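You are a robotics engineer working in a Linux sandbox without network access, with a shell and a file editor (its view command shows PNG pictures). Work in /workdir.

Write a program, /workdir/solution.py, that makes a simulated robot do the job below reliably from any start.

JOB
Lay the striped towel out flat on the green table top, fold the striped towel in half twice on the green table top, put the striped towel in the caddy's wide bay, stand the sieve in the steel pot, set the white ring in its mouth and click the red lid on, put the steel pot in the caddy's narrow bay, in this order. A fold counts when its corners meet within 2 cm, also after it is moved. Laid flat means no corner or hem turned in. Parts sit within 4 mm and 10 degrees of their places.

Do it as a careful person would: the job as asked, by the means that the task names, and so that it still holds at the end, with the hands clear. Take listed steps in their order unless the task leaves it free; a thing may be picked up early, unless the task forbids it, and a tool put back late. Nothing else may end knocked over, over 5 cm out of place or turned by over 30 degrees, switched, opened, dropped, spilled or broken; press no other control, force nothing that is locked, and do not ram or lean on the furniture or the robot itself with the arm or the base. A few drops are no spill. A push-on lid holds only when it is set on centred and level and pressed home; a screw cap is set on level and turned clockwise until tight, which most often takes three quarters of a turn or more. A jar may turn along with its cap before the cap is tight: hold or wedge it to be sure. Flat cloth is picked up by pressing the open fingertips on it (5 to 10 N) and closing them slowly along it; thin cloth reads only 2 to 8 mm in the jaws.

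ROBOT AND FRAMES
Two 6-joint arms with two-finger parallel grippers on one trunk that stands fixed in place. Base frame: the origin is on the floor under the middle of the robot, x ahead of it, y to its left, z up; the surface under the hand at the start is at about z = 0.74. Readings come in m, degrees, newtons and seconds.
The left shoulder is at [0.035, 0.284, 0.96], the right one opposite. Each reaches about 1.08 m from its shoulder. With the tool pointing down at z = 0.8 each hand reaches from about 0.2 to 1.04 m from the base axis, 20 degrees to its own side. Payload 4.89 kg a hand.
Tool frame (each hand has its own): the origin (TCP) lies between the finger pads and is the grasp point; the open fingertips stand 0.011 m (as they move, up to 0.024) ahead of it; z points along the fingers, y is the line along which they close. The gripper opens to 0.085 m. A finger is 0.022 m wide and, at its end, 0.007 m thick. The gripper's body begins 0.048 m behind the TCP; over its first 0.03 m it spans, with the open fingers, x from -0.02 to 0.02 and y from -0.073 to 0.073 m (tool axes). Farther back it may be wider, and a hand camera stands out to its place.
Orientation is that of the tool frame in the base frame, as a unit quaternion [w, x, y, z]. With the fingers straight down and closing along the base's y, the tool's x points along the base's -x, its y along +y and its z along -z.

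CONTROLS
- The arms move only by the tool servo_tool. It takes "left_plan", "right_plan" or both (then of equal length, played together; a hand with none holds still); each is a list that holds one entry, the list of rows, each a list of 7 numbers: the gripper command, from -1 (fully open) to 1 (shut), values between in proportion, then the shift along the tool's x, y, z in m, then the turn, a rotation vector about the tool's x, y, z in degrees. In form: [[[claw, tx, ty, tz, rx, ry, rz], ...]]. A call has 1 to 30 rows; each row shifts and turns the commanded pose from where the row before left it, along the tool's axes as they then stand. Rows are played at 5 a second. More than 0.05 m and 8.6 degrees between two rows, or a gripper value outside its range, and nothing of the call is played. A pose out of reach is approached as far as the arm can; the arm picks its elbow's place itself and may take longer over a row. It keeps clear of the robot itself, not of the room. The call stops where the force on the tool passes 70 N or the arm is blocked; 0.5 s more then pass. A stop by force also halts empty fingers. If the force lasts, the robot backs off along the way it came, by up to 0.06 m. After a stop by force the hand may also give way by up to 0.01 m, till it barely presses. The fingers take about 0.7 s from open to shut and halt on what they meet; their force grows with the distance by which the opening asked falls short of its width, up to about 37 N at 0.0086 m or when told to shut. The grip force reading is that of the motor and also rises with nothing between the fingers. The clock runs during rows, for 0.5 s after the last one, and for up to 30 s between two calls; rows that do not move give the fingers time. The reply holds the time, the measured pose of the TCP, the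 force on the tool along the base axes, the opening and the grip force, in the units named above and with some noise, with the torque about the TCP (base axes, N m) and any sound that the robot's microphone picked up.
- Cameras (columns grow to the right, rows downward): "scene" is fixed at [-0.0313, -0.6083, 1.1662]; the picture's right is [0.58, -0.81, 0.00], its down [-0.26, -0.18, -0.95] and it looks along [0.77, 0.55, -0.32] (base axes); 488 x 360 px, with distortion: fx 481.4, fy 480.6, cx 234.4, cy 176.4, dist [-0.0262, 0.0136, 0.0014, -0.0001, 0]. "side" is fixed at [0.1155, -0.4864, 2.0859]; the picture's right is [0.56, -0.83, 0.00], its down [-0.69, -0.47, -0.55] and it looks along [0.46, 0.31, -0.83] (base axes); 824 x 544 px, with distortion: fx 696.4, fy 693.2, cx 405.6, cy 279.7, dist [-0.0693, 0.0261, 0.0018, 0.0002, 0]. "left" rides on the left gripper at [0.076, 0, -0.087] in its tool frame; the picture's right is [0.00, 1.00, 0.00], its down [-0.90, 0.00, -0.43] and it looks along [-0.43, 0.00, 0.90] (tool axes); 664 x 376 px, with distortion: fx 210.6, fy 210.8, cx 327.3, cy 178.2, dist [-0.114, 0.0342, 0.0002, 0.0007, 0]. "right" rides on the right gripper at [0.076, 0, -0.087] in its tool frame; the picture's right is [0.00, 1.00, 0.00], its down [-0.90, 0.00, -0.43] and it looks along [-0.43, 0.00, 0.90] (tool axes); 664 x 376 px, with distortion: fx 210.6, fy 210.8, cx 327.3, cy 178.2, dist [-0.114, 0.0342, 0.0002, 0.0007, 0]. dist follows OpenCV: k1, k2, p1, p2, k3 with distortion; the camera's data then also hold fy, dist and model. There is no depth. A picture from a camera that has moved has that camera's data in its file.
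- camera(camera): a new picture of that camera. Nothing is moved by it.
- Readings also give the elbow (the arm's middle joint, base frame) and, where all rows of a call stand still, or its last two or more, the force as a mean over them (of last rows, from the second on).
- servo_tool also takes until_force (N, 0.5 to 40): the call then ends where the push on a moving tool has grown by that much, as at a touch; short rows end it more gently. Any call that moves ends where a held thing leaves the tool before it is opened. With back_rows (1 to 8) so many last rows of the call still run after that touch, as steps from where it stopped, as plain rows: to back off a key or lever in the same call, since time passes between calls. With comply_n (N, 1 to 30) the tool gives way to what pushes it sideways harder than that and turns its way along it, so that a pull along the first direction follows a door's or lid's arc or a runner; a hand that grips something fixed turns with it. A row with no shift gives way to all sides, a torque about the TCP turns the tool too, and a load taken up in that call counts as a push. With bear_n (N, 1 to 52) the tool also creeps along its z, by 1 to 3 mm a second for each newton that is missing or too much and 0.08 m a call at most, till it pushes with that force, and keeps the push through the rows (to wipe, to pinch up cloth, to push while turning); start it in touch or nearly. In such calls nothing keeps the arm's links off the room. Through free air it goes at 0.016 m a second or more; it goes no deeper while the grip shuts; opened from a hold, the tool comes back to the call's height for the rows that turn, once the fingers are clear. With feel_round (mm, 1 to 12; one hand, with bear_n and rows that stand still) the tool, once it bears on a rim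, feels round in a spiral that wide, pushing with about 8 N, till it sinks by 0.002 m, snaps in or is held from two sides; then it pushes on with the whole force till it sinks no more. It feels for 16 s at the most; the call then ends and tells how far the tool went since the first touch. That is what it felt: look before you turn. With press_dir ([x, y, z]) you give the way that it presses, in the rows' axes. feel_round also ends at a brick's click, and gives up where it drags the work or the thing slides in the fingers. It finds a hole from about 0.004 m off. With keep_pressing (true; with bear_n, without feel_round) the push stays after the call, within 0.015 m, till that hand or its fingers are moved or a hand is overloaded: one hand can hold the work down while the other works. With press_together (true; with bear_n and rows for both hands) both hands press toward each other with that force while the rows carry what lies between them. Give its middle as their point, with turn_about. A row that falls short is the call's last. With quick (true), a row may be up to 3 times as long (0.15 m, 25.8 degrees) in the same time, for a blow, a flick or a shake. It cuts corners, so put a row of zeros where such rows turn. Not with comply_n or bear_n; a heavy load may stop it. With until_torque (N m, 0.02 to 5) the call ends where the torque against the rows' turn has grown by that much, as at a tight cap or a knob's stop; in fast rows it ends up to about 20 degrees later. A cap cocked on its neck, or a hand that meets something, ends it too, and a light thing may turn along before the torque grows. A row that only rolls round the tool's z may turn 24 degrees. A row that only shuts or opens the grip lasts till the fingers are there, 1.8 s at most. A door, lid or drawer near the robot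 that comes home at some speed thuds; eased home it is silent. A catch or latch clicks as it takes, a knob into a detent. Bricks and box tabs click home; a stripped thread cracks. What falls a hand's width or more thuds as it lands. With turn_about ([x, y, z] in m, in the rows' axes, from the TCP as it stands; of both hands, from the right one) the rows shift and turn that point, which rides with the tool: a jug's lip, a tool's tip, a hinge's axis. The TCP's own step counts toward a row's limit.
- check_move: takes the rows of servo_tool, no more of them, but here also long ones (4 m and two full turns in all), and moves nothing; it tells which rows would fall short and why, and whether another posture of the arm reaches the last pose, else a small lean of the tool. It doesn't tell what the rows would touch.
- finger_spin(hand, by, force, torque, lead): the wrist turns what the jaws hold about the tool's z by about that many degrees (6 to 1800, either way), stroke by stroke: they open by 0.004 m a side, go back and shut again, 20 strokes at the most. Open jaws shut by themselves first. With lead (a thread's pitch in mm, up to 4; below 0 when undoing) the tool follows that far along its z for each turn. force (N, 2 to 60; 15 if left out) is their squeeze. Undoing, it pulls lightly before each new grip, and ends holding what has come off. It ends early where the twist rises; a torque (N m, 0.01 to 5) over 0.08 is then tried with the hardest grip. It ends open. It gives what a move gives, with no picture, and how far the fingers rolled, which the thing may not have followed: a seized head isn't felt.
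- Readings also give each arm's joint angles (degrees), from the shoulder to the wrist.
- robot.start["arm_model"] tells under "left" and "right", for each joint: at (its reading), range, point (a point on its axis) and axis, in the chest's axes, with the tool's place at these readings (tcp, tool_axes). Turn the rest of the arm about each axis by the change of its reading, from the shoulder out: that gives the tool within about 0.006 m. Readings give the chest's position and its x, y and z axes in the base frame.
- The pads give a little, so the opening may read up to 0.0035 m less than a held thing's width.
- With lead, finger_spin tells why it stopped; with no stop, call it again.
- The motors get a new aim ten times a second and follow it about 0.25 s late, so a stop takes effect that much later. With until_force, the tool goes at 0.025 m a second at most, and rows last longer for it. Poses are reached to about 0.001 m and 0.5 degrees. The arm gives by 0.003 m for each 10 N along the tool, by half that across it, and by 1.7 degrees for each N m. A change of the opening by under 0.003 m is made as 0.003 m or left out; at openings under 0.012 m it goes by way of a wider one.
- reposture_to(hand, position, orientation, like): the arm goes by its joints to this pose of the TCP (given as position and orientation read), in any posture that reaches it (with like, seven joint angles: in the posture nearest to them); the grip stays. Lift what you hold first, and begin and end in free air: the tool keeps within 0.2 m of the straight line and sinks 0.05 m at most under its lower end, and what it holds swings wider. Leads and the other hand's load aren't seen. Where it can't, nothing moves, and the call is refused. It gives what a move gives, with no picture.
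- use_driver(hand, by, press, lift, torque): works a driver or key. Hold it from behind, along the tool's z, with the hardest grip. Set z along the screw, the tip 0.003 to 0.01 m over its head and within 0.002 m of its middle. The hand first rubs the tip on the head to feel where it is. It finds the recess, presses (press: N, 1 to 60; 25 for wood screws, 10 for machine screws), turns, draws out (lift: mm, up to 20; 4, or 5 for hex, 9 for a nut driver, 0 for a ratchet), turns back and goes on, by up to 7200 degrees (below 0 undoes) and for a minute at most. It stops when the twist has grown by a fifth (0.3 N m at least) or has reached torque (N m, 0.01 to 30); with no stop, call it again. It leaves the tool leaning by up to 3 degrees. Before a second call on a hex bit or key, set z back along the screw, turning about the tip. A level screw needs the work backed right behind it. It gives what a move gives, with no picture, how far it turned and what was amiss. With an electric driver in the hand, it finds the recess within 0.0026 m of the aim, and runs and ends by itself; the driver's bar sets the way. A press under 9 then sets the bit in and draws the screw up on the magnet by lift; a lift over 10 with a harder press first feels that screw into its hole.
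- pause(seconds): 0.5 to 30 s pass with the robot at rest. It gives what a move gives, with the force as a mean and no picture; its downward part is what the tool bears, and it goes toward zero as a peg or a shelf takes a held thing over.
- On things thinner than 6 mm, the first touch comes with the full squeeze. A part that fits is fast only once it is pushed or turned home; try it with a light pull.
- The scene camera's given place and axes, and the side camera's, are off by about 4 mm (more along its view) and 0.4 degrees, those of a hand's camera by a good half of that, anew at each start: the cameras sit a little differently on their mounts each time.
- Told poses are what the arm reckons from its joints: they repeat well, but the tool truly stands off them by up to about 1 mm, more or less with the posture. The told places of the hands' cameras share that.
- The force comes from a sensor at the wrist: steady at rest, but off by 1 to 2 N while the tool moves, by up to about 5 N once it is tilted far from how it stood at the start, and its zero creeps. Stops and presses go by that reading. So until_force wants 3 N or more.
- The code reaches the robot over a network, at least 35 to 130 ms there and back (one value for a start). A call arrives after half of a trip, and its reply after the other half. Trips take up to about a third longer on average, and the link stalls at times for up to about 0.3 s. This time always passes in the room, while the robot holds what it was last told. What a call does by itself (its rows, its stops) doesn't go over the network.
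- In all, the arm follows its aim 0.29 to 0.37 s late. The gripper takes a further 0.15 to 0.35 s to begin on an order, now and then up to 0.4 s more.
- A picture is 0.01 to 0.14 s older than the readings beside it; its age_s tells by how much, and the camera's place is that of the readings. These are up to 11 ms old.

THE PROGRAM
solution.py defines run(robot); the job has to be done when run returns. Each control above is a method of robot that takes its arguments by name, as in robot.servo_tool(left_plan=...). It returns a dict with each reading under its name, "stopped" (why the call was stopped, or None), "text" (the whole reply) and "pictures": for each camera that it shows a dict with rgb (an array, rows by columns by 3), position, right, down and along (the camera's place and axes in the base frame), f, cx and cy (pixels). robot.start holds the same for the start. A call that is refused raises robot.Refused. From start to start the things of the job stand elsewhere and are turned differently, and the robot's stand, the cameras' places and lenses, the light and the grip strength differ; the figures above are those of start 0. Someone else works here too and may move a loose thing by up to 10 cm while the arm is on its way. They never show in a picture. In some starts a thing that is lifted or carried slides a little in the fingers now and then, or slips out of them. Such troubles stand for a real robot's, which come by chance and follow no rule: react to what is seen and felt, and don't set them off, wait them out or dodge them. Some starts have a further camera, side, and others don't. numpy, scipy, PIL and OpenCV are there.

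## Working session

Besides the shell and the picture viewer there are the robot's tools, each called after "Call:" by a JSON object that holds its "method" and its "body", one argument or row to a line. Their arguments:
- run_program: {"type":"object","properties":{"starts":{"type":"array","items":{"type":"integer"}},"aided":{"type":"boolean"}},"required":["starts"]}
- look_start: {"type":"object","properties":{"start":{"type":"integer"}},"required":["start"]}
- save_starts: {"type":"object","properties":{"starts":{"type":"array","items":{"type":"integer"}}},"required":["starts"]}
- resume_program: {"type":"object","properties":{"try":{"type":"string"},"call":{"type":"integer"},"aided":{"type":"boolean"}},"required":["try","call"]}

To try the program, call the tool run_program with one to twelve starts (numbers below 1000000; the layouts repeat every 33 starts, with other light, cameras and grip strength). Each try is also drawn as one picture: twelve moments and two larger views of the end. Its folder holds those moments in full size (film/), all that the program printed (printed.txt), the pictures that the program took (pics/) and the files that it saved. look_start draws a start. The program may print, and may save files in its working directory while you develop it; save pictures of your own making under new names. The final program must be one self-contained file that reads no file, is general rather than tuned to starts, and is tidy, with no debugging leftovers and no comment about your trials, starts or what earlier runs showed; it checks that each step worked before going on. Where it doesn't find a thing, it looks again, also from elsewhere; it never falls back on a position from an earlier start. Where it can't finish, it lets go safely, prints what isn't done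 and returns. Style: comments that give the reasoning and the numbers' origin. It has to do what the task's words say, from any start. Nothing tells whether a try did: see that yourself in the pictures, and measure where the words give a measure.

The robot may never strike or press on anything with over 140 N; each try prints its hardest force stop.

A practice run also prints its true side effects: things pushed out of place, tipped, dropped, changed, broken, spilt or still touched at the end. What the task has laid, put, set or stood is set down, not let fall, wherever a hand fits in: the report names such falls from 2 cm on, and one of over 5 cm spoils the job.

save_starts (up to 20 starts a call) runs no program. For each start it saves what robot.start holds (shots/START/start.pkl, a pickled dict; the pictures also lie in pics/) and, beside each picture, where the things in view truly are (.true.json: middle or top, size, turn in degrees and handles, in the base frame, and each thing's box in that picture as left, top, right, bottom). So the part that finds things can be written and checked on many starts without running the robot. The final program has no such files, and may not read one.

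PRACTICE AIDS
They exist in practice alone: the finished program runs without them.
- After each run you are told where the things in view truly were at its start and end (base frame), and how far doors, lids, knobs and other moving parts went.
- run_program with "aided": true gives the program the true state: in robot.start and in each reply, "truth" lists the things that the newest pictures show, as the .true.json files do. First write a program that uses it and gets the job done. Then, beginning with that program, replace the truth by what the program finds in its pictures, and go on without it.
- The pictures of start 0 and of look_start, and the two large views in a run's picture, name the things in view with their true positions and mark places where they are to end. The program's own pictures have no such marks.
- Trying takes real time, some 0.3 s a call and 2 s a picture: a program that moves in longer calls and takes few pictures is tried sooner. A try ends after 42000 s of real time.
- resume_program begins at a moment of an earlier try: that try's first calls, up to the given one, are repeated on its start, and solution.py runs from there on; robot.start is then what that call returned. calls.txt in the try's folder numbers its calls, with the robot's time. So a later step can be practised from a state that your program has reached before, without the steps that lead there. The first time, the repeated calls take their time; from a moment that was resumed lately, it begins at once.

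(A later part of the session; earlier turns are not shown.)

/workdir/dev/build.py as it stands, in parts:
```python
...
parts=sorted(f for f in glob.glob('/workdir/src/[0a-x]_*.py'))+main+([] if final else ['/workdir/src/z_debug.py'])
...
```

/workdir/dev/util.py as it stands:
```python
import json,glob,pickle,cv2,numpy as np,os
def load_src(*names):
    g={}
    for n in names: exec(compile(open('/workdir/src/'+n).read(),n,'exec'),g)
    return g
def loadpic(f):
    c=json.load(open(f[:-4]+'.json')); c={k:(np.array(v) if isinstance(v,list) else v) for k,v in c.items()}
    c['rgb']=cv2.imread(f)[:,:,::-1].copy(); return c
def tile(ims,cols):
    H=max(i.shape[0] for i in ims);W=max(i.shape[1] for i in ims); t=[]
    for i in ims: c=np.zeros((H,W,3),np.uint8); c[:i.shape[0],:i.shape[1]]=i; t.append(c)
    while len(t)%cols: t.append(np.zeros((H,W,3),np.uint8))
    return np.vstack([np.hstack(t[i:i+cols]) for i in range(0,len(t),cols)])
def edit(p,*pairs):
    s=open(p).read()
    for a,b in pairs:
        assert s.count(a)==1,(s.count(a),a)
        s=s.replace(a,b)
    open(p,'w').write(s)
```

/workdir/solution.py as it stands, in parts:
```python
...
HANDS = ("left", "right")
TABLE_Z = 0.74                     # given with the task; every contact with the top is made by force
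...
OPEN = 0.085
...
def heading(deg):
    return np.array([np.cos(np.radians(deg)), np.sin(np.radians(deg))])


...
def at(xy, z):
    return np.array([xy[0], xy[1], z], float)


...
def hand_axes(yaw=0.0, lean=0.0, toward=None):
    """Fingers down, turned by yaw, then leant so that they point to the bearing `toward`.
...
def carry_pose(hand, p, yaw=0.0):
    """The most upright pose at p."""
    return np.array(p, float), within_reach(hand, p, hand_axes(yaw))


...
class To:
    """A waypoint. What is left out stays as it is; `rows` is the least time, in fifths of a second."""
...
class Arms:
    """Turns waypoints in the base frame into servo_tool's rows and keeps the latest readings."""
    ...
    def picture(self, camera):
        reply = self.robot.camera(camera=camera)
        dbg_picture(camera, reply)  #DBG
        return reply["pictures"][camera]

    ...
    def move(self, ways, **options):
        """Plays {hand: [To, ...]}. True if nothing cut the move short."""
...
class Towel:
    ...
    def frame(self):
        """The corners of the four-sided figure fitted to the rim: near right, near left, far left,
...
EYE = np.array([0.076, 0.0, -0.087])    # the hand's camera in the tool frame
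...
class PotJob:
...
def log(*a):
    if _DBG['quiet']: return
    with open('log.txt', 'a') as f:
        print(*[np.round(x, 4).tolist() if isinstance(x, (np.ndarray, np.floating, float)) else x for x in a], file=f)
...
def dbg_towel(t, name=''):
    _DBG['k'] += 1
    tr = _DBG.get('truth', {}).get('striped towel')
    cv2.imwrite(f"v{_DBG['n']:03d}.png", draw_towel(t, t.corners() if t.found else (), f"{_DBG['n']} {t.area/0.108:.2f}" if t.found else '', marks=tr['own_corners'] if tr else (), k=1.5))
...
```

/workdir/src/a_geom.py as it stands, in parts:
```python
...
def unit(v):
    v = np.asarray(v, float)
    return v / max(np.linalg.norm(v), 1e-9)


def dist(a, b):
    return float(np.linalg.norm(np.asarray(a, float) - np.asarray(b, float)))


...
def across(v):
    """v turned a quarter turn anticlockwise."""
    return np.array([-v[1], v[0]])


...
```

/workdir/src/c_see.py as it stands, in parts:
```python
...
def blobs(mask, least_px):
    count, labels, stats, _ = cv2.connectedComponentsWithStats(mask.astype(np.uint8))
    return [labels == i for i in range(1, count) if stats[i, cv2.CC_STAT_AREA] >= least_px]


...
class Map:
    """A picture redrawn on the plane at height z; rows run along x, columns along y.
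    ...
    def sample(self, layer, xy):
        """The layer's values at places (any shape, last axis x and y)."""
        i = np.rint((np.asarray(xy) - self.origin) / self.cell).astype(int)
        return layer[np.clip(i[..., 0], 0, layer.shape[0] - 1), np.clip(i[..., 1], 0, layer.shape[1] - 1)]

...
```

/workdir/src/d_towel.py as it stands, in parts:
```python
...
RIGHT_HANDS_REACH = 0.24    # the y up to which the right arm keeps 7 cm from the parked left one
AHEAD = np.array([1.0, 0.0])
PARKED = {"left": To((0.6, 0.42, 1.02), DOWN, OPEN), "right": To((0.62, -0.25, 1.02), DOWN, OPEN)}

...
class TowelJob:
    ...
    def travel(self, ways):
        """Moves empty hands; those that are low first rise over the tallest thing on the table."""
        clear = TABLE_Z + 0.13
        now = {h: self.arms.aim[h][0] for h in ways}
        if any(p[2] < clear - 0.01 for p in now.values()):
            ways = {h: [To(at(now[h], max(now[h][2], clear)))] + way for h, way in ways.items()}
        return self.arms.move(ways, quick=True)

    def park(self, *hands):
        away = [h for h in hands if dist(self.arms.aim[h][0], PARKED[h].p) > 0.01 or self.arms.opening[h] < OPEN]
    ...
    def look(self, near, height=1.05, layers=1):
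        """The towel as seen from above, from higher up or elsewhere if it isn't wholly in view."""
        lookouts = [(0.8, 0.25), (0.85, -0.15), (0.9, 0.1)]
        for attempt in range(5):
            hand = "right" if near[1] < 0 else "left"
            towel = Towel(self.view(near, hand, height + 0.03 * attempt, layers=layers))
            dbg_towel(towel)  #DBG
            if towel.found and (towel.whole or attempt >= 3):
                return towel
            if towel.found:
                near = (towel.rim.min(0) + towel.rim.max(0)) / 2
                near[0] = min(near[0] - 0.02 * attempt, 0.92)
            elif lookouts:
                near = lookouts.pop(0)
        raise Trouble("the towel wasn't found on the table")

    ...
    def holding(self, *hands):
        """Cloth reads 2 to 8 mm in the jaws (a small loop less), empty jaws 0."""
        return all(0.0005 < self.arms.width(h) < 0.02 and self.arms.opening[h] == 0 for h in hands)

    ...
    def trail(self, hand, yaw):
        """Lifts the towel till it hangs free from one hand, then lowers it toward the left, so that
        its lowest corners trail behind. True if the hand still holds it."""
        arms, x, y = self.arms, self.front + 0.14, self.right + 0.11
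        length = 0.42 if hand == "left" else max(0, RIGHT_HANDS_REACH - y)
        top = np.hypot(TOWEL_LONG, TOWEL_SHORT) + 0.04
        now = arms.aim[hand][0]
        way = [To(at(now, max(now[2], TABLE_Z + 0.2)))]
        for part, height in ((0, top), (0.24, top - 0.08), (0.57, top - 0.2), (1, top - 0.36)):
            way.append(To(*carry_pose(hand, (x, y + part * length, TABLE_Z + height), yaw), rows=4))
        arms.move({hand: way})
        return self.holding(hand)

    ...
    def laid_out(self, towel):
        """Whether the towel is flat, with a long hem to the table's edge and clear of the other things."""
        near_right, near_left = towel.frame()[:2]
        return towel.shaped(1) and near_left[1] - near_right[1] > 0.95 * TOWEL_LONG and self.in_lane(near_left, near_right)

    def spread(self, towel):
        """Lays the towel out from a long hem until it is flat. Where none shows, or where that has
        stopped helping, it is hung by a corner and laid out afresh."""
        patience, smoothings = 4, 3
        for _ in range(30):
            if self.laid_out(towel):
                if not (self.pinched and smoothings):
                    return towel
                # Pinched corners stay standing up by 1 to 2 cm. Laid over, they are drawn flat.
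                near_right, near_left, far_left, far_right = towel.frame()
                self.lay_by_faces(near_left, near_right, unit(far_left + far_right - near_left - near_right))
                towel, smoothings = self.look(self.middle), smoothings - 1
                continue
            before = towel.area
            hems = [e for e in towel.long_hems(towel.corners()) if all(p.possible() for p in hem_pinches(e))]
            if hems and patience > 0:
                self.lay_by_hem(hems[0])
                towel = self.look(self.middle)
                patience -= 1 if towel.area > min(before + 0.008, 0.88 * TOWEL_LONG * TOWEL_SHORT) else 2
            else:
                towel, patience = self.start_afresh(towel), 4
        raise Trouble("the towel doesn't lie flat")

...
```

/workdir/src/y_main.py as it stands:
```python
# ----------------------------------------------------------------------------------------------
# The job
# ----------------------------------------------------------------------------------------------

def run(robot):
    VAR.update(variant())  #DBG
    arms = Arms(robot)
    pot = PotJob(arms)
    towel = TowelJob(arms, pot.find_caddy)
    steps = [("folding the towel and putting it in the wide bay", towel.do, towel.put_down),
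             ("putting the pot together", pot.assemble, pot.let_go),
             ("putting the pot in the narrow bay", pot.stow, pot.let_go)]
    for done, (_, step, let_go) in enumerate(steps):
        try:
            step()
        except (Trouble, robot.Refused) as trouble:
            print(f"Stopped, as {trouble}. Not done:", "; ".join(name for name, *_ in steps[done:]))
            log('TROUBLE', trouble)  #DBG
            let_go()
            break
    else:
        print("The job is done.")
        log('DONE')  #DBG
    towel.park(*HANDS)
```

```bash
cd /workdir; cat dev/build.py; cat > /tmp/e.py <<'EOF'
import sys; sys.path.insert(0,'dev')
from util import edit
edit('src/d_towel.py',
('''        return self.arms.move(ways, quick=True)

    def park''','''        if self.arms.move(ways, quick=True):
            return True
        # Arms that have come too near each other stay locked until the upper one moves off by itself.
        upper = max(HANDS, key=lambda h: self.arms.aim[h][0][2])
        if "other arm" in self.arms.reply["text"] and not self.holding(upper):
            self.arms.move({upper: [PARKED[upper]]})
        return False

    def park'''),
('''            dbg_towel(towel)  #DBG
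            if towel.found and (towel.whole or attempt >= 3):
                return towel''','''            dbg_towel(towel)  #DBG
            if towel.found and (towel.whole or attempt >= 3):
                self.park("right")
                return towel'''),
('''        way = [To(at(now, max(now[2], TABLE_Z + 0.2)))]
        for part''','''        # The way up is over the middle, so that a towel that slips falls on itself and not on the parts.
        way = [To(at(now, max(now[2], TABLE_Z + 0.13))),
               To(*carry_pose(hand, (x, y + 0.11, max(now[2], TABLE_Z + 0.36)), yaw))]
        for part'''),
('''        for _ in range(30):
            if self.laid_out(towel):''','''        while self.arms.reply["time_s"] < TIME_FOR_TOWEL:
            if self.laid_out(towel):'''),
('''AHEAD = np.array([1.0, 0.0])
''','''TIME_FOR_TOWEL = 1500       # seconds, after which it isn't begun again; one pass takes about 250
AHEAD = np.array([1.0, 0.0])
'''))
EOF
python3 /tmp/e.py
cat > dev/r1.py <<'EOF'
def run(robot):
    arms = Arms(robot)
    pot = PotJob(arms)
    towel = TowelJob(arms, pot.find_caddy)
    towel.front = 0.655 if arms.aim['left'][0][0] > 0.9 else 0.603
    towel.right, towel.left = -0.125, 0.47
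    t = towel.look(np.array([towel.front + 0.135, 0.19]), 0.98, 4)
    corner = t.frame()[3]
    log('frame', t.frame())
    for yaw, far, high in ((0, 0.2, 0.08), (0, 0.16, 0.065), (-40, 0.2, 0.08), (-40, 0.16, 0.065)):
        axes = hand_axes(yaw, 45)
        towel.travel({"left": [To(at(corner - far * heading(yaw), TABLE_Z + high) - axes @ EYE, axes, OPEN), To()]})
        arms.picture('left')
EOF
python3 dev/build.py dev/r1.py; tail -20 solution.py | head -5; grep -n "^def run" solution.py
```

```text
import sys,re
final='final' in sys.argv
main=[a for a in sys.argv[1:] if a.endswith('.py')] or ['src/y_main.py']
import glob
parts=sorted(f for f in glob.glob('/workdir/src/[0a-x]_*.py'))+main+([] if final else ['/workdir/src/z_debug.py'])
s=''
for f in parts:
    t=open(f).read()
    if final: t=''.join(l for l in t.splitlines(True) if not l.rstrip().endswith('#DBG'))
    s+=t.rstrip('\n')+'\n\n\n'
s=s.rstrip('\n')+'\n'
compile(s,'solution.py','exec'); open('/workdir/solution.py','w').write(s); print(len(s.splitlines()),'lines')
1864 lines
    tr = _DBG.get('truth', {}).get('striped towel')
    im = view.rgb[:, :, ::-1].copy(); k = 2
    im = cv2.resize(im, None, fx=k, fy=k, interpolation=cv2.INTER_CUBIC)
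    P = lambda xy: (int(round(((xy[1]-view.origin[1])/view.cell+.5)*k-.5)), int(round(((xy[0]-view.origin[0])/view.cell+.5)*k-.5)))
    cv2.polylines(im, [np.array([P(p) for p in view.place(outline(cloth))])], True, (255, 0, 255), 1)
1772:def run(robot):
```

Call:
{"method": "resume_program", "body": {
  "try": "033_start322",
  "call": 118,
  "aided": true
}}

```text
start 322: the program ran to its end; ended at 213 s after 10 calls; force stops 0; side effects: none; picture: runs/034_start322/film.png
truly, at the start (base frame, m): striped towel middle [0.846, 0.164, 0.759], its own corners [[0.732, 0.126, 0.742], [0.803, 0.187, 0.741], [0.953, 0.232, 0.741], [0.885, 0.073, 0.741]], 22% lying open; green table top top [0.875, 0.15, 0.74], turned -90.0 degrees; caddy's wide bay top [0.905, -0.213, 0.745], turned -90.0 degrees; steel pot middle [0.682, -0.126, 0.768], turned 142.0 degrees; brass sieve middle [0.685, -0.313, 0.764], turned -77.0 degrees; splash ring middle [0.708, -0.213, 0.747], turned -25.0 degrees; washer lid middle [0.687, -0.384, 0.75], turned -95.0 degrees; caddy's narrow bay top [0.905, -0.34, 0.745], turned -90.0 degrees; wooden caddy middle [0.905, -0.25, 0.756], turned -90.0 degrees
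truly, at the end (base frame, m): striped towel middle [0.755, 0.171, 0.744], its own corners [[0.861, 0.128, 0.759], [0.861, 0.122, 0.743], [0.867, 0.125, 0.743], [0.865, 0.126, 0.741]], 26% lying open; green table top top [0.875, 0.15, 0.74], turned -90.0 degrees; caddy's wide bay top [0.905, -0.213, 0.745], turned -90.0 degrees; steel pot middle [0.682, -0.126, 0.768], turned 142.0 degrees; brass sieve middle [0.685, -0.313, 0.764], turned -77.0 degrees; splash ring middle [0.708, -0.213, 0.747], turned -25.0 degrees; washer lid middle [0.687, -0.384, 0.75], turned -95.0 degrees; caddy's narrow bay top [0.905, -0.34, 0.745], turned -90.0 degrees; wooden caddy middle [0.905, -0.25, 0.756], turned -90.0 degrees; folded yellow t-shirt middle [0.808, 0.548, 0.77], turned -89.0 degrees; folded yellow t-shirt middle [0.803, 0.552, 0.75], turned -91.0 degrees
truly, parts that move: door lever turns from 0 (shut) to 40 (open) degrees: -0 at the start, -0 to -0 on the way, -0 at the end
```

Call:
{"method": "resume_program", "body": {
  "try": "027_start283",
  "call": 99,
  "aided": true
}}

```text
start 283: the program ran to its end; ended at 178 s after 10 calls; force stops 0; side effects: none; picture: runs/035_start283/film.png
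truly, at the start (base frame, m): striped towel middle [0.912, 0.129, 0.76], its own corners [[0.805, 0.078, 0.76], [0.864, 0.156, 0.741], [1.026, 0.213, 0.741], [0.962, 0.033, 0.741]], 23% lying open; caddy's wide bay top [0.955, -0.213, 0.745], turned -90.0 degrees; steel pot middle [0.73, -0.153, 0.768], turned 56.0 degrees; brass sieve middle [0.706, -0.264, 0.764], turned -107.0 degrees; splash ring middle [0.771, -0.26, 0.747], turned 179.0 degrees; washer lid middle [0.735, -0.356, 0.75], turned -16.0 degrees; caddy's narrow bay top [0.955, -0.34, 0.745], turned -90.0 degrees; wooden caddy middle [0.955, -0.25, 0.756], turned -90.0 degrees
truly, at the end (base frame, m): striped towel middle [0.799, 0.175, 0.743], its own corners [[0.909, 0.126, 0.741], [0.906, 0.127, 0.743], [0.908, 0.123, 0.744], [0.896, 0.123, 0.759]], 27% lying open; green table top top [0.925, 0.15, 0.74], turned -90.0 degrees; caddy's wide bay top [0.955, -0.213, 0.745], turned -90.0 degrees; steel pot middle [0.73, -0.153, 0.768], turned 56.0 degrees; brass sieve middle [0.706, -0.264, 0.764], turned -107.0 degrees; splash ring middle [0.771, -0.26, 0.747], turned 179.0 degrees; washer lid middle [0.735, -0.356, 0.75], turned -16.0 degrees; caddy's narrow bay top [0.955, -0.34, 0.745], turned -90.0 degrees; folded yellow t-shirt middle [0.858, 0.548, 0.77], turned -89.0 degrees; folded yellow t-shirt middle [0.853, 0.552, 0.75], turned -91.0 degrees; wooden caddy middle [0.955, -0.25, 0.756], turned -90.0 degrees
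```

Call:
{"method": "resume_program", "body": {
  "try": "033_start323",
  "call": 93,
  "aided": true
}}

```text
start 323: the program ran to its end; ended at 181 s after 10 calls; force stops 0; side effects: none; picture: runs/036_start323/film.png
truly, at the start (base frame, m): striped towel middle [0.904, 0.303, 0.759], its own corners [[0.792, 0.254, 0.758], [0.854, 0.303, 0.741], [1.026, 0.372, 0.741], [0.915, 0.401, 0.741]], 23% lying open; green table top top [0.875, 0.25, 0.74], turned -90.0 degrees; caddy's wide bay top [0.905, -0.113, 0.745], turned -90.0 degrees; steel pot middle [0.716, -0.06, 0.768], turned 174.0 degrees; brass sieve middle [0.634, -0.037, 0.764], turned -4.0 degrees; splash ring middle [0.708, -0.242, 0.747], turned -137.0 degrees; washer lid middle [0.69, -0.137, 0.75], turned -2.0 degrees; caddy's narrow bay top [0.905, -0.24, 0.745], turned -90.0 degrees; folded yellow t-shirt middle [0.808, 0.648, 0.77], turned -89.0 degrees; folded yellow t-shirt middle [0.803, 0.652, 0.75], turned -91.0 degrees; wooden caddy middle [0.905, -0.15, 0.756], turned -90.0 degrees
truly, at the end (base frame, m): striped towel middle [0.751, 0.164, 0.745], its own corners [[0.865, 0.124, 0.743], [0.864, 0.123, 0.745], [0.863, 0.122, 0.741], [0.862, 0.122, 0.743]], 26% lying open; green table top top [0.875, 0.25, 0.74], turned -90.0 degrees; caddy's wide bay top [0.905, -0.113, 0.745], turned -90.0 degrees; steel pot middle [0.716, -0.06, 0.768], turned 174.0 degrees; brass sieve middle [0.634, -0.037, 0.764], turned -4.0 degrees; splash ring middle [0.708, -0.242, 0.747], turned -137.0 degrees; washer lid middle [0.69, -0.137, 0.75], turned -2.0 degrees; caddy's narrow bay top [0.905, -0.24, 0.745], turned -90.0 degrees; wooden caddy middle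 [0.905, -0.15, 0.756], turned -90.0 degrees
```

```bash
cd /workdir
ls runs/034_start322/pics | tail -12; cut -c1-200 runs/034_start322/log.txt; cat dev/util.py
```

```text
148_left.json
148_left.png
150_left.json
150_left.png
152_left.json
152_left.png
155_left.json
155_left.png
157_left.json
157_left.png
[1] t=206.1 +206.1 8 rows {'quick': True} | l [0.7388, 0.1888, 0.9798] e=[0.8, -1.2, -0.2] F=[0.2, 0.3, 0.5] w=0.0851 | r [0.6205, -0.2497, 1.0201] e=[0.5, 0.3, 0.1] F=[-0.3, -0.1, 0.2] w=0.0851
[2] cam left
   TRUE [[0.861, 0.128, 0.759], [0.861, 0.122, 0.743], [0.867, 0.125, 0.743], [0.865, 0.126, 0.741]] open 0.26 top 0.759 d01,23,03,12,02,13 [17, 3, 19, 7, 17, 6]
frame [[0.6616, 0.0866], [0.6348, 0.226], [0.8446, 0.2588], [0.8684, 0.1211]]
[3] t=207.9 +1.8 4 rows {'quick': True} | l [0.7837, 0.1208, 0.8122] e=[0.1, -0.3, -0.0] F=[0.7, 1.2, 0.7] w=0.0851
[4] cam left
   TRUE [[0.861, 0.128, 0.759], [0.861, 0.122, 0.743], [0.867, 0.125, 0.743], [0.865, 0.126, 0.741]] open 0.26 top 0.759 d01,23,03,12,02,13 [17, 3, 19, 7, 17, 6]
[5] t=209.5 +1.6 3 rows {'quick': True} | l [0.8235, 0.1205, 0.7969] e=[-0.1, -0.6, -0.3] F=[1.2, 1.3, 0.7] w=0.0851
[6] cam left
   TRUE [[0.861, 0.128, 0.759], [0.861, 0.122, 0.743], [0.867, 0.125, 0.743], [0.865, 0.126, 0.741]] open 0.26 top 0.759 d01,23,03,12,02,13 [17, 3, 19, 7, 17, 6]
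[7] t=211.4 +1.9 5 rows {'quick': True} | l [0.8035, 0.1747, 0.8123] e=[0.0, -0.8, 0.1] F=[1.4, 0.7, -0.5] w=0.0851
[8] cam left
   TRUE [[0.861, 0.128, 0.759], [0.861, 0.122, 0.743], [0.867, 0.125, 0.743], [0.865, 0.126, 0.741]] open 0.26 top 0.759 d01,23,03,12,02,13 [17, 3, 19, 7, 17, 6]
[9] t=212.9 +1.5 3 rows {'quick': True} | l [0.834, 0.1494, 0.797] e=[-0.1, -0.4, -0.2] F=[0.9, 0.6, 0.0] w=0.0851
[10] cam left
   TRUE [[0.861, 0.128, 0.759], [0.861, 0.122, 0.743], [0.867, 0.125, 0.743], [0.865, 0.126, 0.741]] open 0.26 top 0.759 d01,23,03,12,02,13 [17, 3, 19, 7, 17, 6]
import json,glob,pickle,cv2,numpy as np,os
def load_src(*names):
    g={}
    for n in names: exec(compile(open('/workdir/src/'+n).read(),n,'exec'),g)
    return g
def loadpic(f):
    c=json.load(open(f[:-4]+'.json')); c={k:(np.array(v) if isinstance(v,list) else v) for k,v in c.items()}
    c['rgb']=cv2.imread(f)[:,:,::-1].copy(); return c
def tile(ims,cols):
    H=max(i.shape[0] for i in ims);W=max(i.shape[1] for i in ims); t=[]
    for i in ims: c=np.zeros((H,W,3),np.uint8); c[:i.shape[0],:i.shape[1]]=i; t.append(c)
    while len(t)%cols: t.append(np.zeros((H,W,3),np.uint8))
    return np.vstack([np.hstack(t[i:i+cols]) for i in range(0,len(t),cols)])
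def edit(p,*pairs):
    s=open(p).read()
    for a,b in pairs:
        assert s.count(a)==1,(s.count(a),a)
        s=s.replace(a,b)
    open(p,'w').write(s)
```

```bash
cd /workdir; python3 - <<'EOF'
import sys; sys.path.insert(0,'dev')
from util import *
ims=[]
for d in ('034_start322','035_start283','036_start323'):
    fs=sorted(glob.glob(f'runs/{d}/pics/*_left.png'))[-4:]
    print(fs)
    for f in fs: ims.append(cv2.resize(cv2.imread(f)[100:260,220:440],None,fx=1.7,fy=1.7,interpolation=cv2.INTER_CUBIC))
cv2.imwrite('dev/m.png',tile(ims,4))
EOF
```

```text
['runs/034_start322/pics/150_left.png', 'runs/034_start322/pics/152_left.png', 'runs/034_start322/pics/155_left.png', 'runs/034_start322/pics/157_left.png']
['runs/035_start283/pics/129_left.png', 'runs/035_start283/pics/131_left.png', 'runs/035_start283/pics/133_left.png', 'runs/035_start283/pics/135_left.png']
['runs/036_start323/pics/122_left.png', 'runs/036_start323/pics/124_left.png', 'runs/036_start323/pics/126_left.png', 'runs/036_start323/pics/128_left.png']
```

View /workdir/dev/m.png

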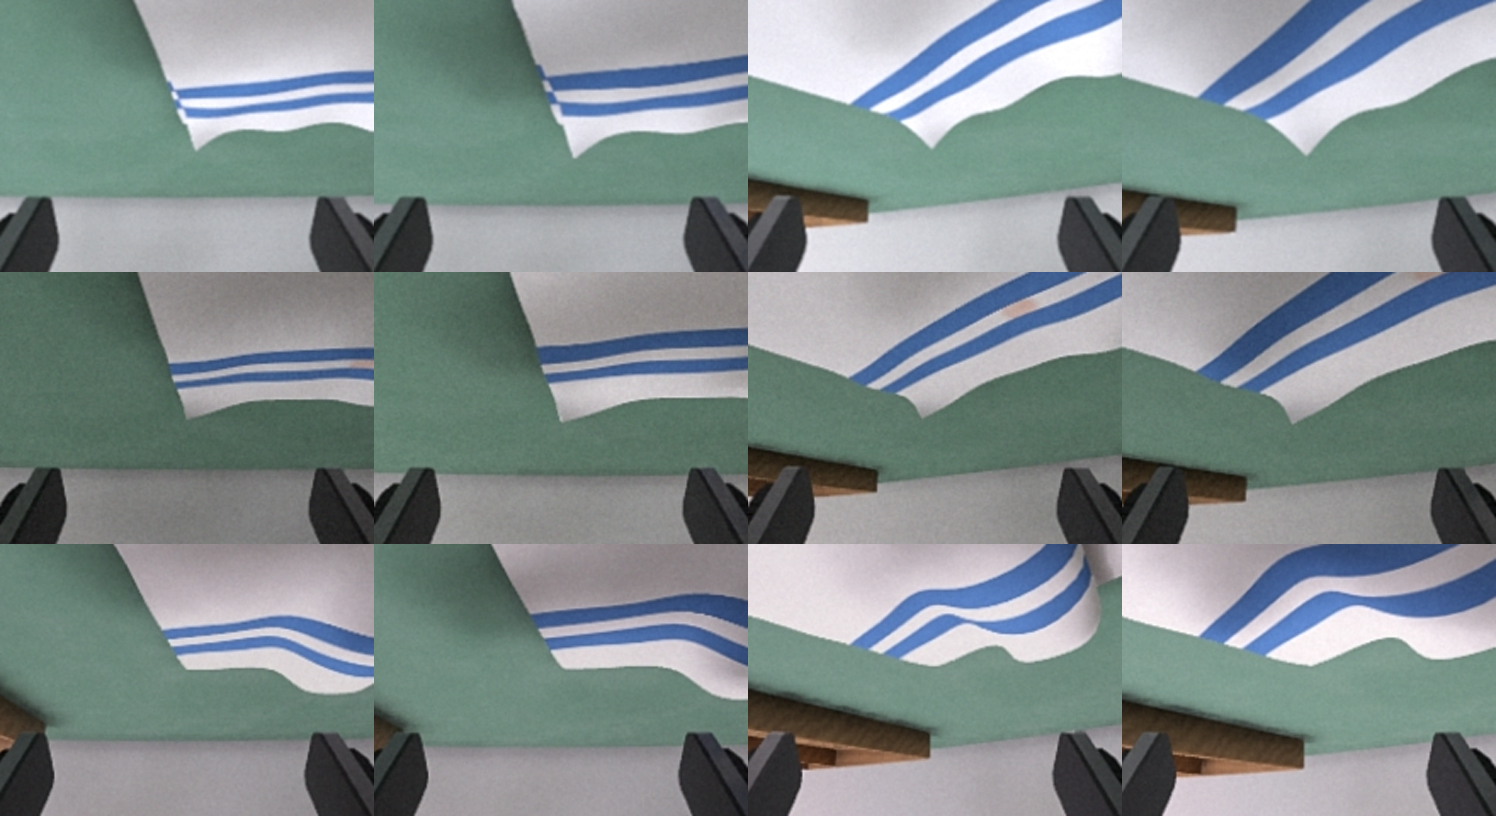

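```bash
cd /workdir; cat > dev/lowview.py <<'EOF'
import sys,re,ast; sys.path.insert(0,'dev')
from util import *
g=load_src('a_geom.py','c_see.py','z_debug.py'); g['_DBG']['quiet']=True; globals().update(g)
def top_height(picture, corner):
    view = Map(picture, TABLE_Z, (corner[0] - 0.1, corner[0] + 0.2, corner[1] - 0.2, corner[1] + 0.1), cell=0.001)
    cloth = max(blobs(view.cloth(), 0.001 / view.cell ** 2), key=lambda b: view.sample(b, corner + [-0.02, 0.02]))
    rays = view.xy[cloth] - view.eye[:2]
    ahead = unit(corner - view.eye[:2])
    part = dist(corner, view.eye[:2]) / (rays @ ahead)
    aside = part * (rays @ across(ahead))
    h=(view.eye[2] - TABLE_Z) * (1 - part)
    return [round(1000*h[np.abs(aside-a)<0.0025].max(initial=-0.01)) for a in np.arange(-0.015,0.04,0.005)]
for d in ('034_start322','035_start283','036_start323'):
    fs=sorted(glob.glob(f'runs/{d}/pics/*_left.png'))[-4:]
    L=open(f'runs/{d}/log.txt').read()
    corner=np.array(ast.literal_eval(re.search(r'frame (.*)',L)[1])[3]); print(d,corner,re.search(r'TRUE (.*?) open',L)[1])
    for f in fs: print('  ',top_height(loadpic(f),corner))
EOF
python3 dev/lowview.py
```

```text
034_start322 [0.8684 0.1211] [[0.861, 0.128, 0.759], [0.861, 0.122, 0.743], [0.867, 0.125, 0.743], [0.865, 0.126, 0.741]]
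   [-10, -10, 0, 7, 19, 19, 16, 13, 10, 9, 8]
   [-10, -10, -2, 5, 20, 19, 16, 12, 10, 9, 8]
   [8, 12, 17, 18, 16, 10, 6, 2, -1, -2, -3]
   [7, 12, 17, 18, 17, 11, 6, 2, -1, -3, -4]
035_start283 [0.9091 0.1225] [[0.909, 0.126, 0.741], [0.906, 0.127, 0.743], [0.908, 0.123, 0.744], [0.896, 0.123, 0.759]]
   [-10, -9, 4, 18, 18, 17, 16, 14, 12, 11, 9]
   [-10, -7, 5, 18, 18, 17, 15, 14, 12, 11, 9]
   [9, 17, 18, 17, 14, 11, 8, 5, 2, -2, -5]
   [10, 18, 19, 17, 14, 11, 9, 5, 2, -1, -4]
036_start323 [0.863  0.1196] [[0.865, 0.124, 0.743], [0.864, 0.123, 0.745], [0.863, 0.122, 0.741], [0.862, 0.122, 0.743]]
   [-10, -10, -2, 4, 5, 5, 5, 5, 5, 4, 4]
   [-10, -10, -2, 4, 5, 5, 5, 5, 4, 4, 3]
   [1, 2, 3, 3, 3, 1, -1, -4, -6, -8, -10]
   [1, 2, 3, 3, 3, 1, -1, -3, -6, -8, -10]
```

```bash
cd /workdir; grep -h -B1 "held thing left" runs/0{19,20,21,23,24,25,26,27,33}_*/log.txt | grep -v "^--" | sed -e 's/e=\[[^]]*\]//g' -e 's/F=\[[^]]*\]//g' | cut -c1-210 | tail -60; grep -c "held thing left" runs/0{25,26,27,33}_*/log.txt | grep -v ":0"
```

```text
[51] t=117.0 +3.4 10 rows {'bear_n': 7} | l [0.7734, 0.3998, 0.7658]   w=0.0088
[52] t=118.4 +1.4 29 rows  | l [0.7728, 0.4003, 0.9285]   w=0.0 !! stopped in row 4 (left hand): the held thing left the tool; the commanded pose is now the measured one stopped in row 4 (left hand): the held t
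[32] t=71.8 +3.1 10 rows {'bear_n': 7} | l [0.8694, 0.4395, 0.7667]   w=0.002
[33] t=75.3 +3.5 30 rows  | l [0.7737, 0.1356, 1.1813]   w=0.0008 !! stopped in row 14 (left hand): the held thing left the tool; the commanded pose is now the measured one stopped in row 14 (left hand): the he
[57] t=134.7 +3.1 10 rows {'bear_n': 7} | l [0.6795, 0.1725, 0.7655]   w=0.0019
[58] t=138.6 +3.9 30 rows  | l [0.7377, 0.0502, 1.2264]   w=0.0 !! stopped in row 17 (left hand): the held thing left the tool; the commanded pose is now the measured one stopped in row 17 (left hand): the held
[78] t=185.9 +3.1 10 rows {'bear_n': 7} | l [0.909, 0.3781, 0.7666]   w=0.0063 | r [0.9138, -0.0182, 0.7656]   w=0.0024
[79] t=187.2 +1.3 9 rows  | l [0.9075, 0.3783, 0.8422]   w=0.0 | r [0.9124, -0.0176, 0.8419]   w=0.0021 !! stopped in row 3 (left hand): the held thing left the tool; the commanded pose is now the measured one 
[50] t=118.7 +1.5 3 rows  | r [0.8418, 0.0141, 0.7644]   w=0.0446
[51] t=120.5 +1.8 10 rows {'bear_n': 7} | r [0.8411, 0.0142, 0.7632]   w=0.0356 !! stopped in row 3 (right hand): the held thing left the tool; the commanded pose is now the measured one stopped in row 3 (right
[14] t=27.7 +2.5 9 rows  | l [0.7001, 0.3648, 1.0599]   w=0.0023 | r [0.7002, 0.0991, 1.0622]   w=0.0013
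[15] t=30.9 +3.2 3 rows {'until_force': 3} | l [0.7002, 0.433, 1.0601]   w=0.0023 | r [0.7001, 0.0312, 1.0615]   w=0.0 !! stopped in row 3 (right hand): the held thing left the tool; the commanded pose is now t
[22] t=47.1 +1.3 3 rows  | l [0.8598, 0.3804, 0.7675]   w=0.0396 | r [0.8559, 0.0026, 0.7669]   w=0.0396
[23] t=49.0 +1.9 10 rows {'bear_n': 7} | l [0.8605, 0.3803, 0.7642]   w=0.032 | r [0.8554, 0.0029, 0.7657]   w=0.0304 !! stopped in row 3 (left hand): the held thing left the tool; the commanded pose is now the
[63] t=104.0 +3.1 10 rows {'bear_n': 7} | l [0.6059, 0.0653, 0.7651]   w=0.0019
[64] t=107.2 +3.2 30 rows  | l [0.6445, 0.0741, 1.0304]   w=0.0003 !! stopped in row 13 (left hand): the held thing left the tool; the commanded pose is now the measured one stopped in row 13 (left hand): the h
[114] t=206.1 +3.2 10 rows {'bear_n': 7} | l [0.6065, -0.0194, 0.7649]   w=0.0013
[115] t=210.8 +4.7 30 rows  | l [0.6746, -0.017, 1.1006]   w=0.0 !! stopped in row 20 (left hand): the held thing left the tool; the commanded pose is now the measured one stopped in row 20 (left hand): the hel
[32] t=68.3 +1.3 3 rows  | l [0.8864, 0.4154, 0.7634]   w=0.0404 | r [0.7017, 0.0986, 0.7655]   w=0.0404
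[33] t=70.0 +1.7 10 rows {'bear_n': 7} | l [0.887, 0.4153, 0.7644]   w=0.0316 | r [0.7032, 0.0982, 0.7654]   w=0.0308 !! stopped in row 3 (left hand): the held thing left the tool; the commanded pose is now the
[51] t=111.7 +3.0 10 rows {'bear_n': 7} | l [0.9153, 0.3287, 0.7664]   w=0.0032 | r [0.975, -0.0564, 0.7667]   w=0.0007
[52] t=113.9 +2.2 10 rows  | l [0.832, 0.3275, 0.9612]   w=0.0032 | r [0.8608, -0.0528, 0.9593]   w=0.0 !! stopped in row 7 (right hand): the held thing left the tool; the commanded pose is now the measured one
[14] t=27.7 +3.2 10 rows {'bear_n': 7} | r [0.6964, 0.1053, 0.7681]   w=0.0033
[15] t=29.2 +1.5 9 rows  | l [0.7402, 0.4027, 0.9014]   w=0.0017 | r [0.6951, 0.1026, 0.8584]   w=0.0 !! stopped in row 4 (right hand): the held thing left the tool; the commanded pose is now the measured one s
   TRUE [[0.581, 0.201, 0.745], [0.599, 0.205, 0.748], [0.585, 0.202, 0.738], [0.592, 0.199, 0.743]] open 0.26 top 0.764 d01,23,03,12,02,13 [19, 9, 11, 17, 8, 10]
[110] t=177.1 +1.5 30 rows  | r [0.5894, 0.1466, 0.7732]   w=0.0 !! stopped in row 5 (right hand): the held thing left the tool; the commanded pose is now the measured one stopped in row 5 (right hand): the hel
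[49] t=119.4 +2.6 9 rows  | l [0.7014, 0.3319, 1.0609]   w=0.0037 | r [0.7021, -0.0409, 1.0618]   w=0.0048
[50] t=121.4 +2.0 1 rows {'until_force': 3} | l [0.7012, 0.3671, 1.061]   w=0.0 | r [0.7026, -0.0762, 1.0625]   w=0.0048 !! stopped in row 1 (left hand): the held thing left the tool; the commanded pose is now 
[404] t=783.2 +1.4 3 rows  | l [0.689, 0.2398, 0.7655]   w=0.0399 | r [0.8914, -0.0732, 0.7686]   w=0.0399
[405] t=785.6 +2.4 10 rows {'bear_n': 7} | l [0.6891, 0.24, 0.7646]   w=0.0323 | r [0.8924, -0.0731, 0.7659]   w=0.0323 !! stopped in row 3 (right hand): the held thing left the tool; the commanded pose is now 
[135] t=277.4 +3.3 10 rows {'bear_n': 7} | l [0.8499, 0.3098, 0.7639]   w=0.0036 | r [0.8573, -0.0562, 0.7665]   w=0.0075
[136] t=279.2 +1.8 9 rows  | l [0.8172, 0.3109, 0.9017]   w=0.0036 | r [0.823, -0.0537, 0.9021]   w=0.0 !! stopped in row 5 (right hand): the held thing left the tool; the commanded pose is now the measured one
[153] t=326.8 +3.4 8 rows  | l [0.7068, 0.3197, 1.0616]   w=0.0016 | r [0.7063, -0.0498, 1.0625]   w=0.0029
[154] t=329.4 +2.6 1 rows {'until_force': 3} | l [0.7068, 0.3605, 1.0617]   w=0.0 | r [0.7063, -0.0909, 1.0622]   w=0.0029 !! stopped in row 1 (left hand): the held thing left the tool; the commanded pose is no
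   TRUE [[0.596, 0.094, 0.75], [0.604, 0.093, 0.741], [1.013, 0.157, 0.745], [1.007, 0.148, 0.743]] open 0.52 top 0.754 d01,23,03,12,02,13 [12, 11, 415, 414, 422, 407]
[92] t=161.8 +4.3 22 rows  | l [0.7272, 0.173, 0.9093]   w=0.0 !! stopped in row 18 (left hand): the held thing left the tool; the commanded pose is now the measured one stopped in row 18 (left hand): the held 
[45] t=100.3 +3.0 10 rows {'bear_n': 7} | l [0.7902, 0.2302, 0.7654]   w=0.0015
[46] t=103.7 +3.4 30 rows  | l [0.7963, 0.0396, 1.1951]   w=0.0 !! stopped in row 14 (left hand): the held thing left the tool; the commanded pose is now the measured one stopped in row 14 (left hand): the held
[34] t=71.9 +3.1 10 rows {'bear_n': 7} | l [0.8873, 0.2845, 0.7673]   w=0.0073 | r [0.8742, -0.0645, 0.7661]   w=0.0024
[35] t=73.4 +1.5 10 rows  | l [0.8714, 0.2866, 0.8731]   w=0.0 | r [0.861, -0.063, 0.8731]   w=0.0019 !! stopped in row 4 (left hand): the held thing left the tool; the commanded pose is now the measured one st
[280] t=546.9 +3.1 10 rows {'bear_n': 7} | l [0.7228, 0.2588, 0.7657]   w=0.0029 | r [0.9362, -0.0401, 0.7664]   w=0.0012
[281] t=548.2 +1.3 10 rows  | l [0.7229, 0.2606, 0.8596]   w=0.0024 | r [0.9337, -0.0406, 0.8539]   w=0.0 !! stopped in row 4 (right hand): the held thing left the tool; the commanded pose is now the measured o
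[210] t=401.3 +1.9 3 rows  | r [0.6801, -0.2899, 0.8065]   w=0.0119
[211] t=402.5 +1.2 8 rows {'quick': False} | r [0.6929, -0.2266, 0.8817]   w=0.0 !! stopped in row 4 (right hand): the held thing left the tool; the commanded pose is now the measured one stopped in row 4 (righ
[40] t=95.0 +3.3 10 rows {'bear_n': 7} | l [0.8738, 0.3446, 0.7657]   w=0.0012
[41] t=98.5 +3.5 30 rows  | l [0.7688, 0.0583, 1.1949]   w=0.0 !! stopped in row 14 (left hand): the held thing left the tool; the commanded pose is now the measured one stopped in row 14 (left hand): the held 
[83] t=187.0 +2.2 6 rows  | l [0.7037, 0.3248, 1.0625]   w=0.0015 | r [0.7032, -0.0465, 1.0618]   w=0.0015
[84] t=191.2 +4.2 21 rows  | l [0.8316, 0.3239, 0.8152]   w=0.0015 | r [0.8301, -0.0468, 0.814]   w=0.0009 !! stopped in row 18 (right hand): the held thing left the tool; the commanded pose is now the measured
[7] t=9.7 +3.2 10 rows {'bear_n': 7} | l [0.7444, 0.1384, 0.7667]   w=0.0019
[8] t=12.8 +3.1 30 rows  | l [0.7442, 0.0785, 1.0688]   w=0.0 !! stopped in row 12 (left hand): the held thing left the tool; the commanded pose is now the measured one stopped in row 12 (left hand): the held t
[59] t=141.0 +3.1 10 rows {'bear_n': 7} | l [0.8724, -0.0602, 0.7662]   w=0.0016
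[60] t=143.5 +2.5 30 rows  | l [0.8357, -0.0482, 1.0268]   w=0.0 !! stopped in row 10 (left hand): the held thing left the tool; the commanded pose is now the measured one stopped in row 10 (left hand): the hel
runs/025_start215/log.txt:1
runs/025_start218/log.txt:2
runs/026_start232/log.txt:1
runs/026_start250/log.txt:1
runs/027_start268/log.txt:1
runs/027_start277/log.txt:1
runs/033_start314/log.txt:1
runs/033_start321/log.txt:2
runs/033_start325/log.txt:1
runs/033_start327/log.txt:1
```

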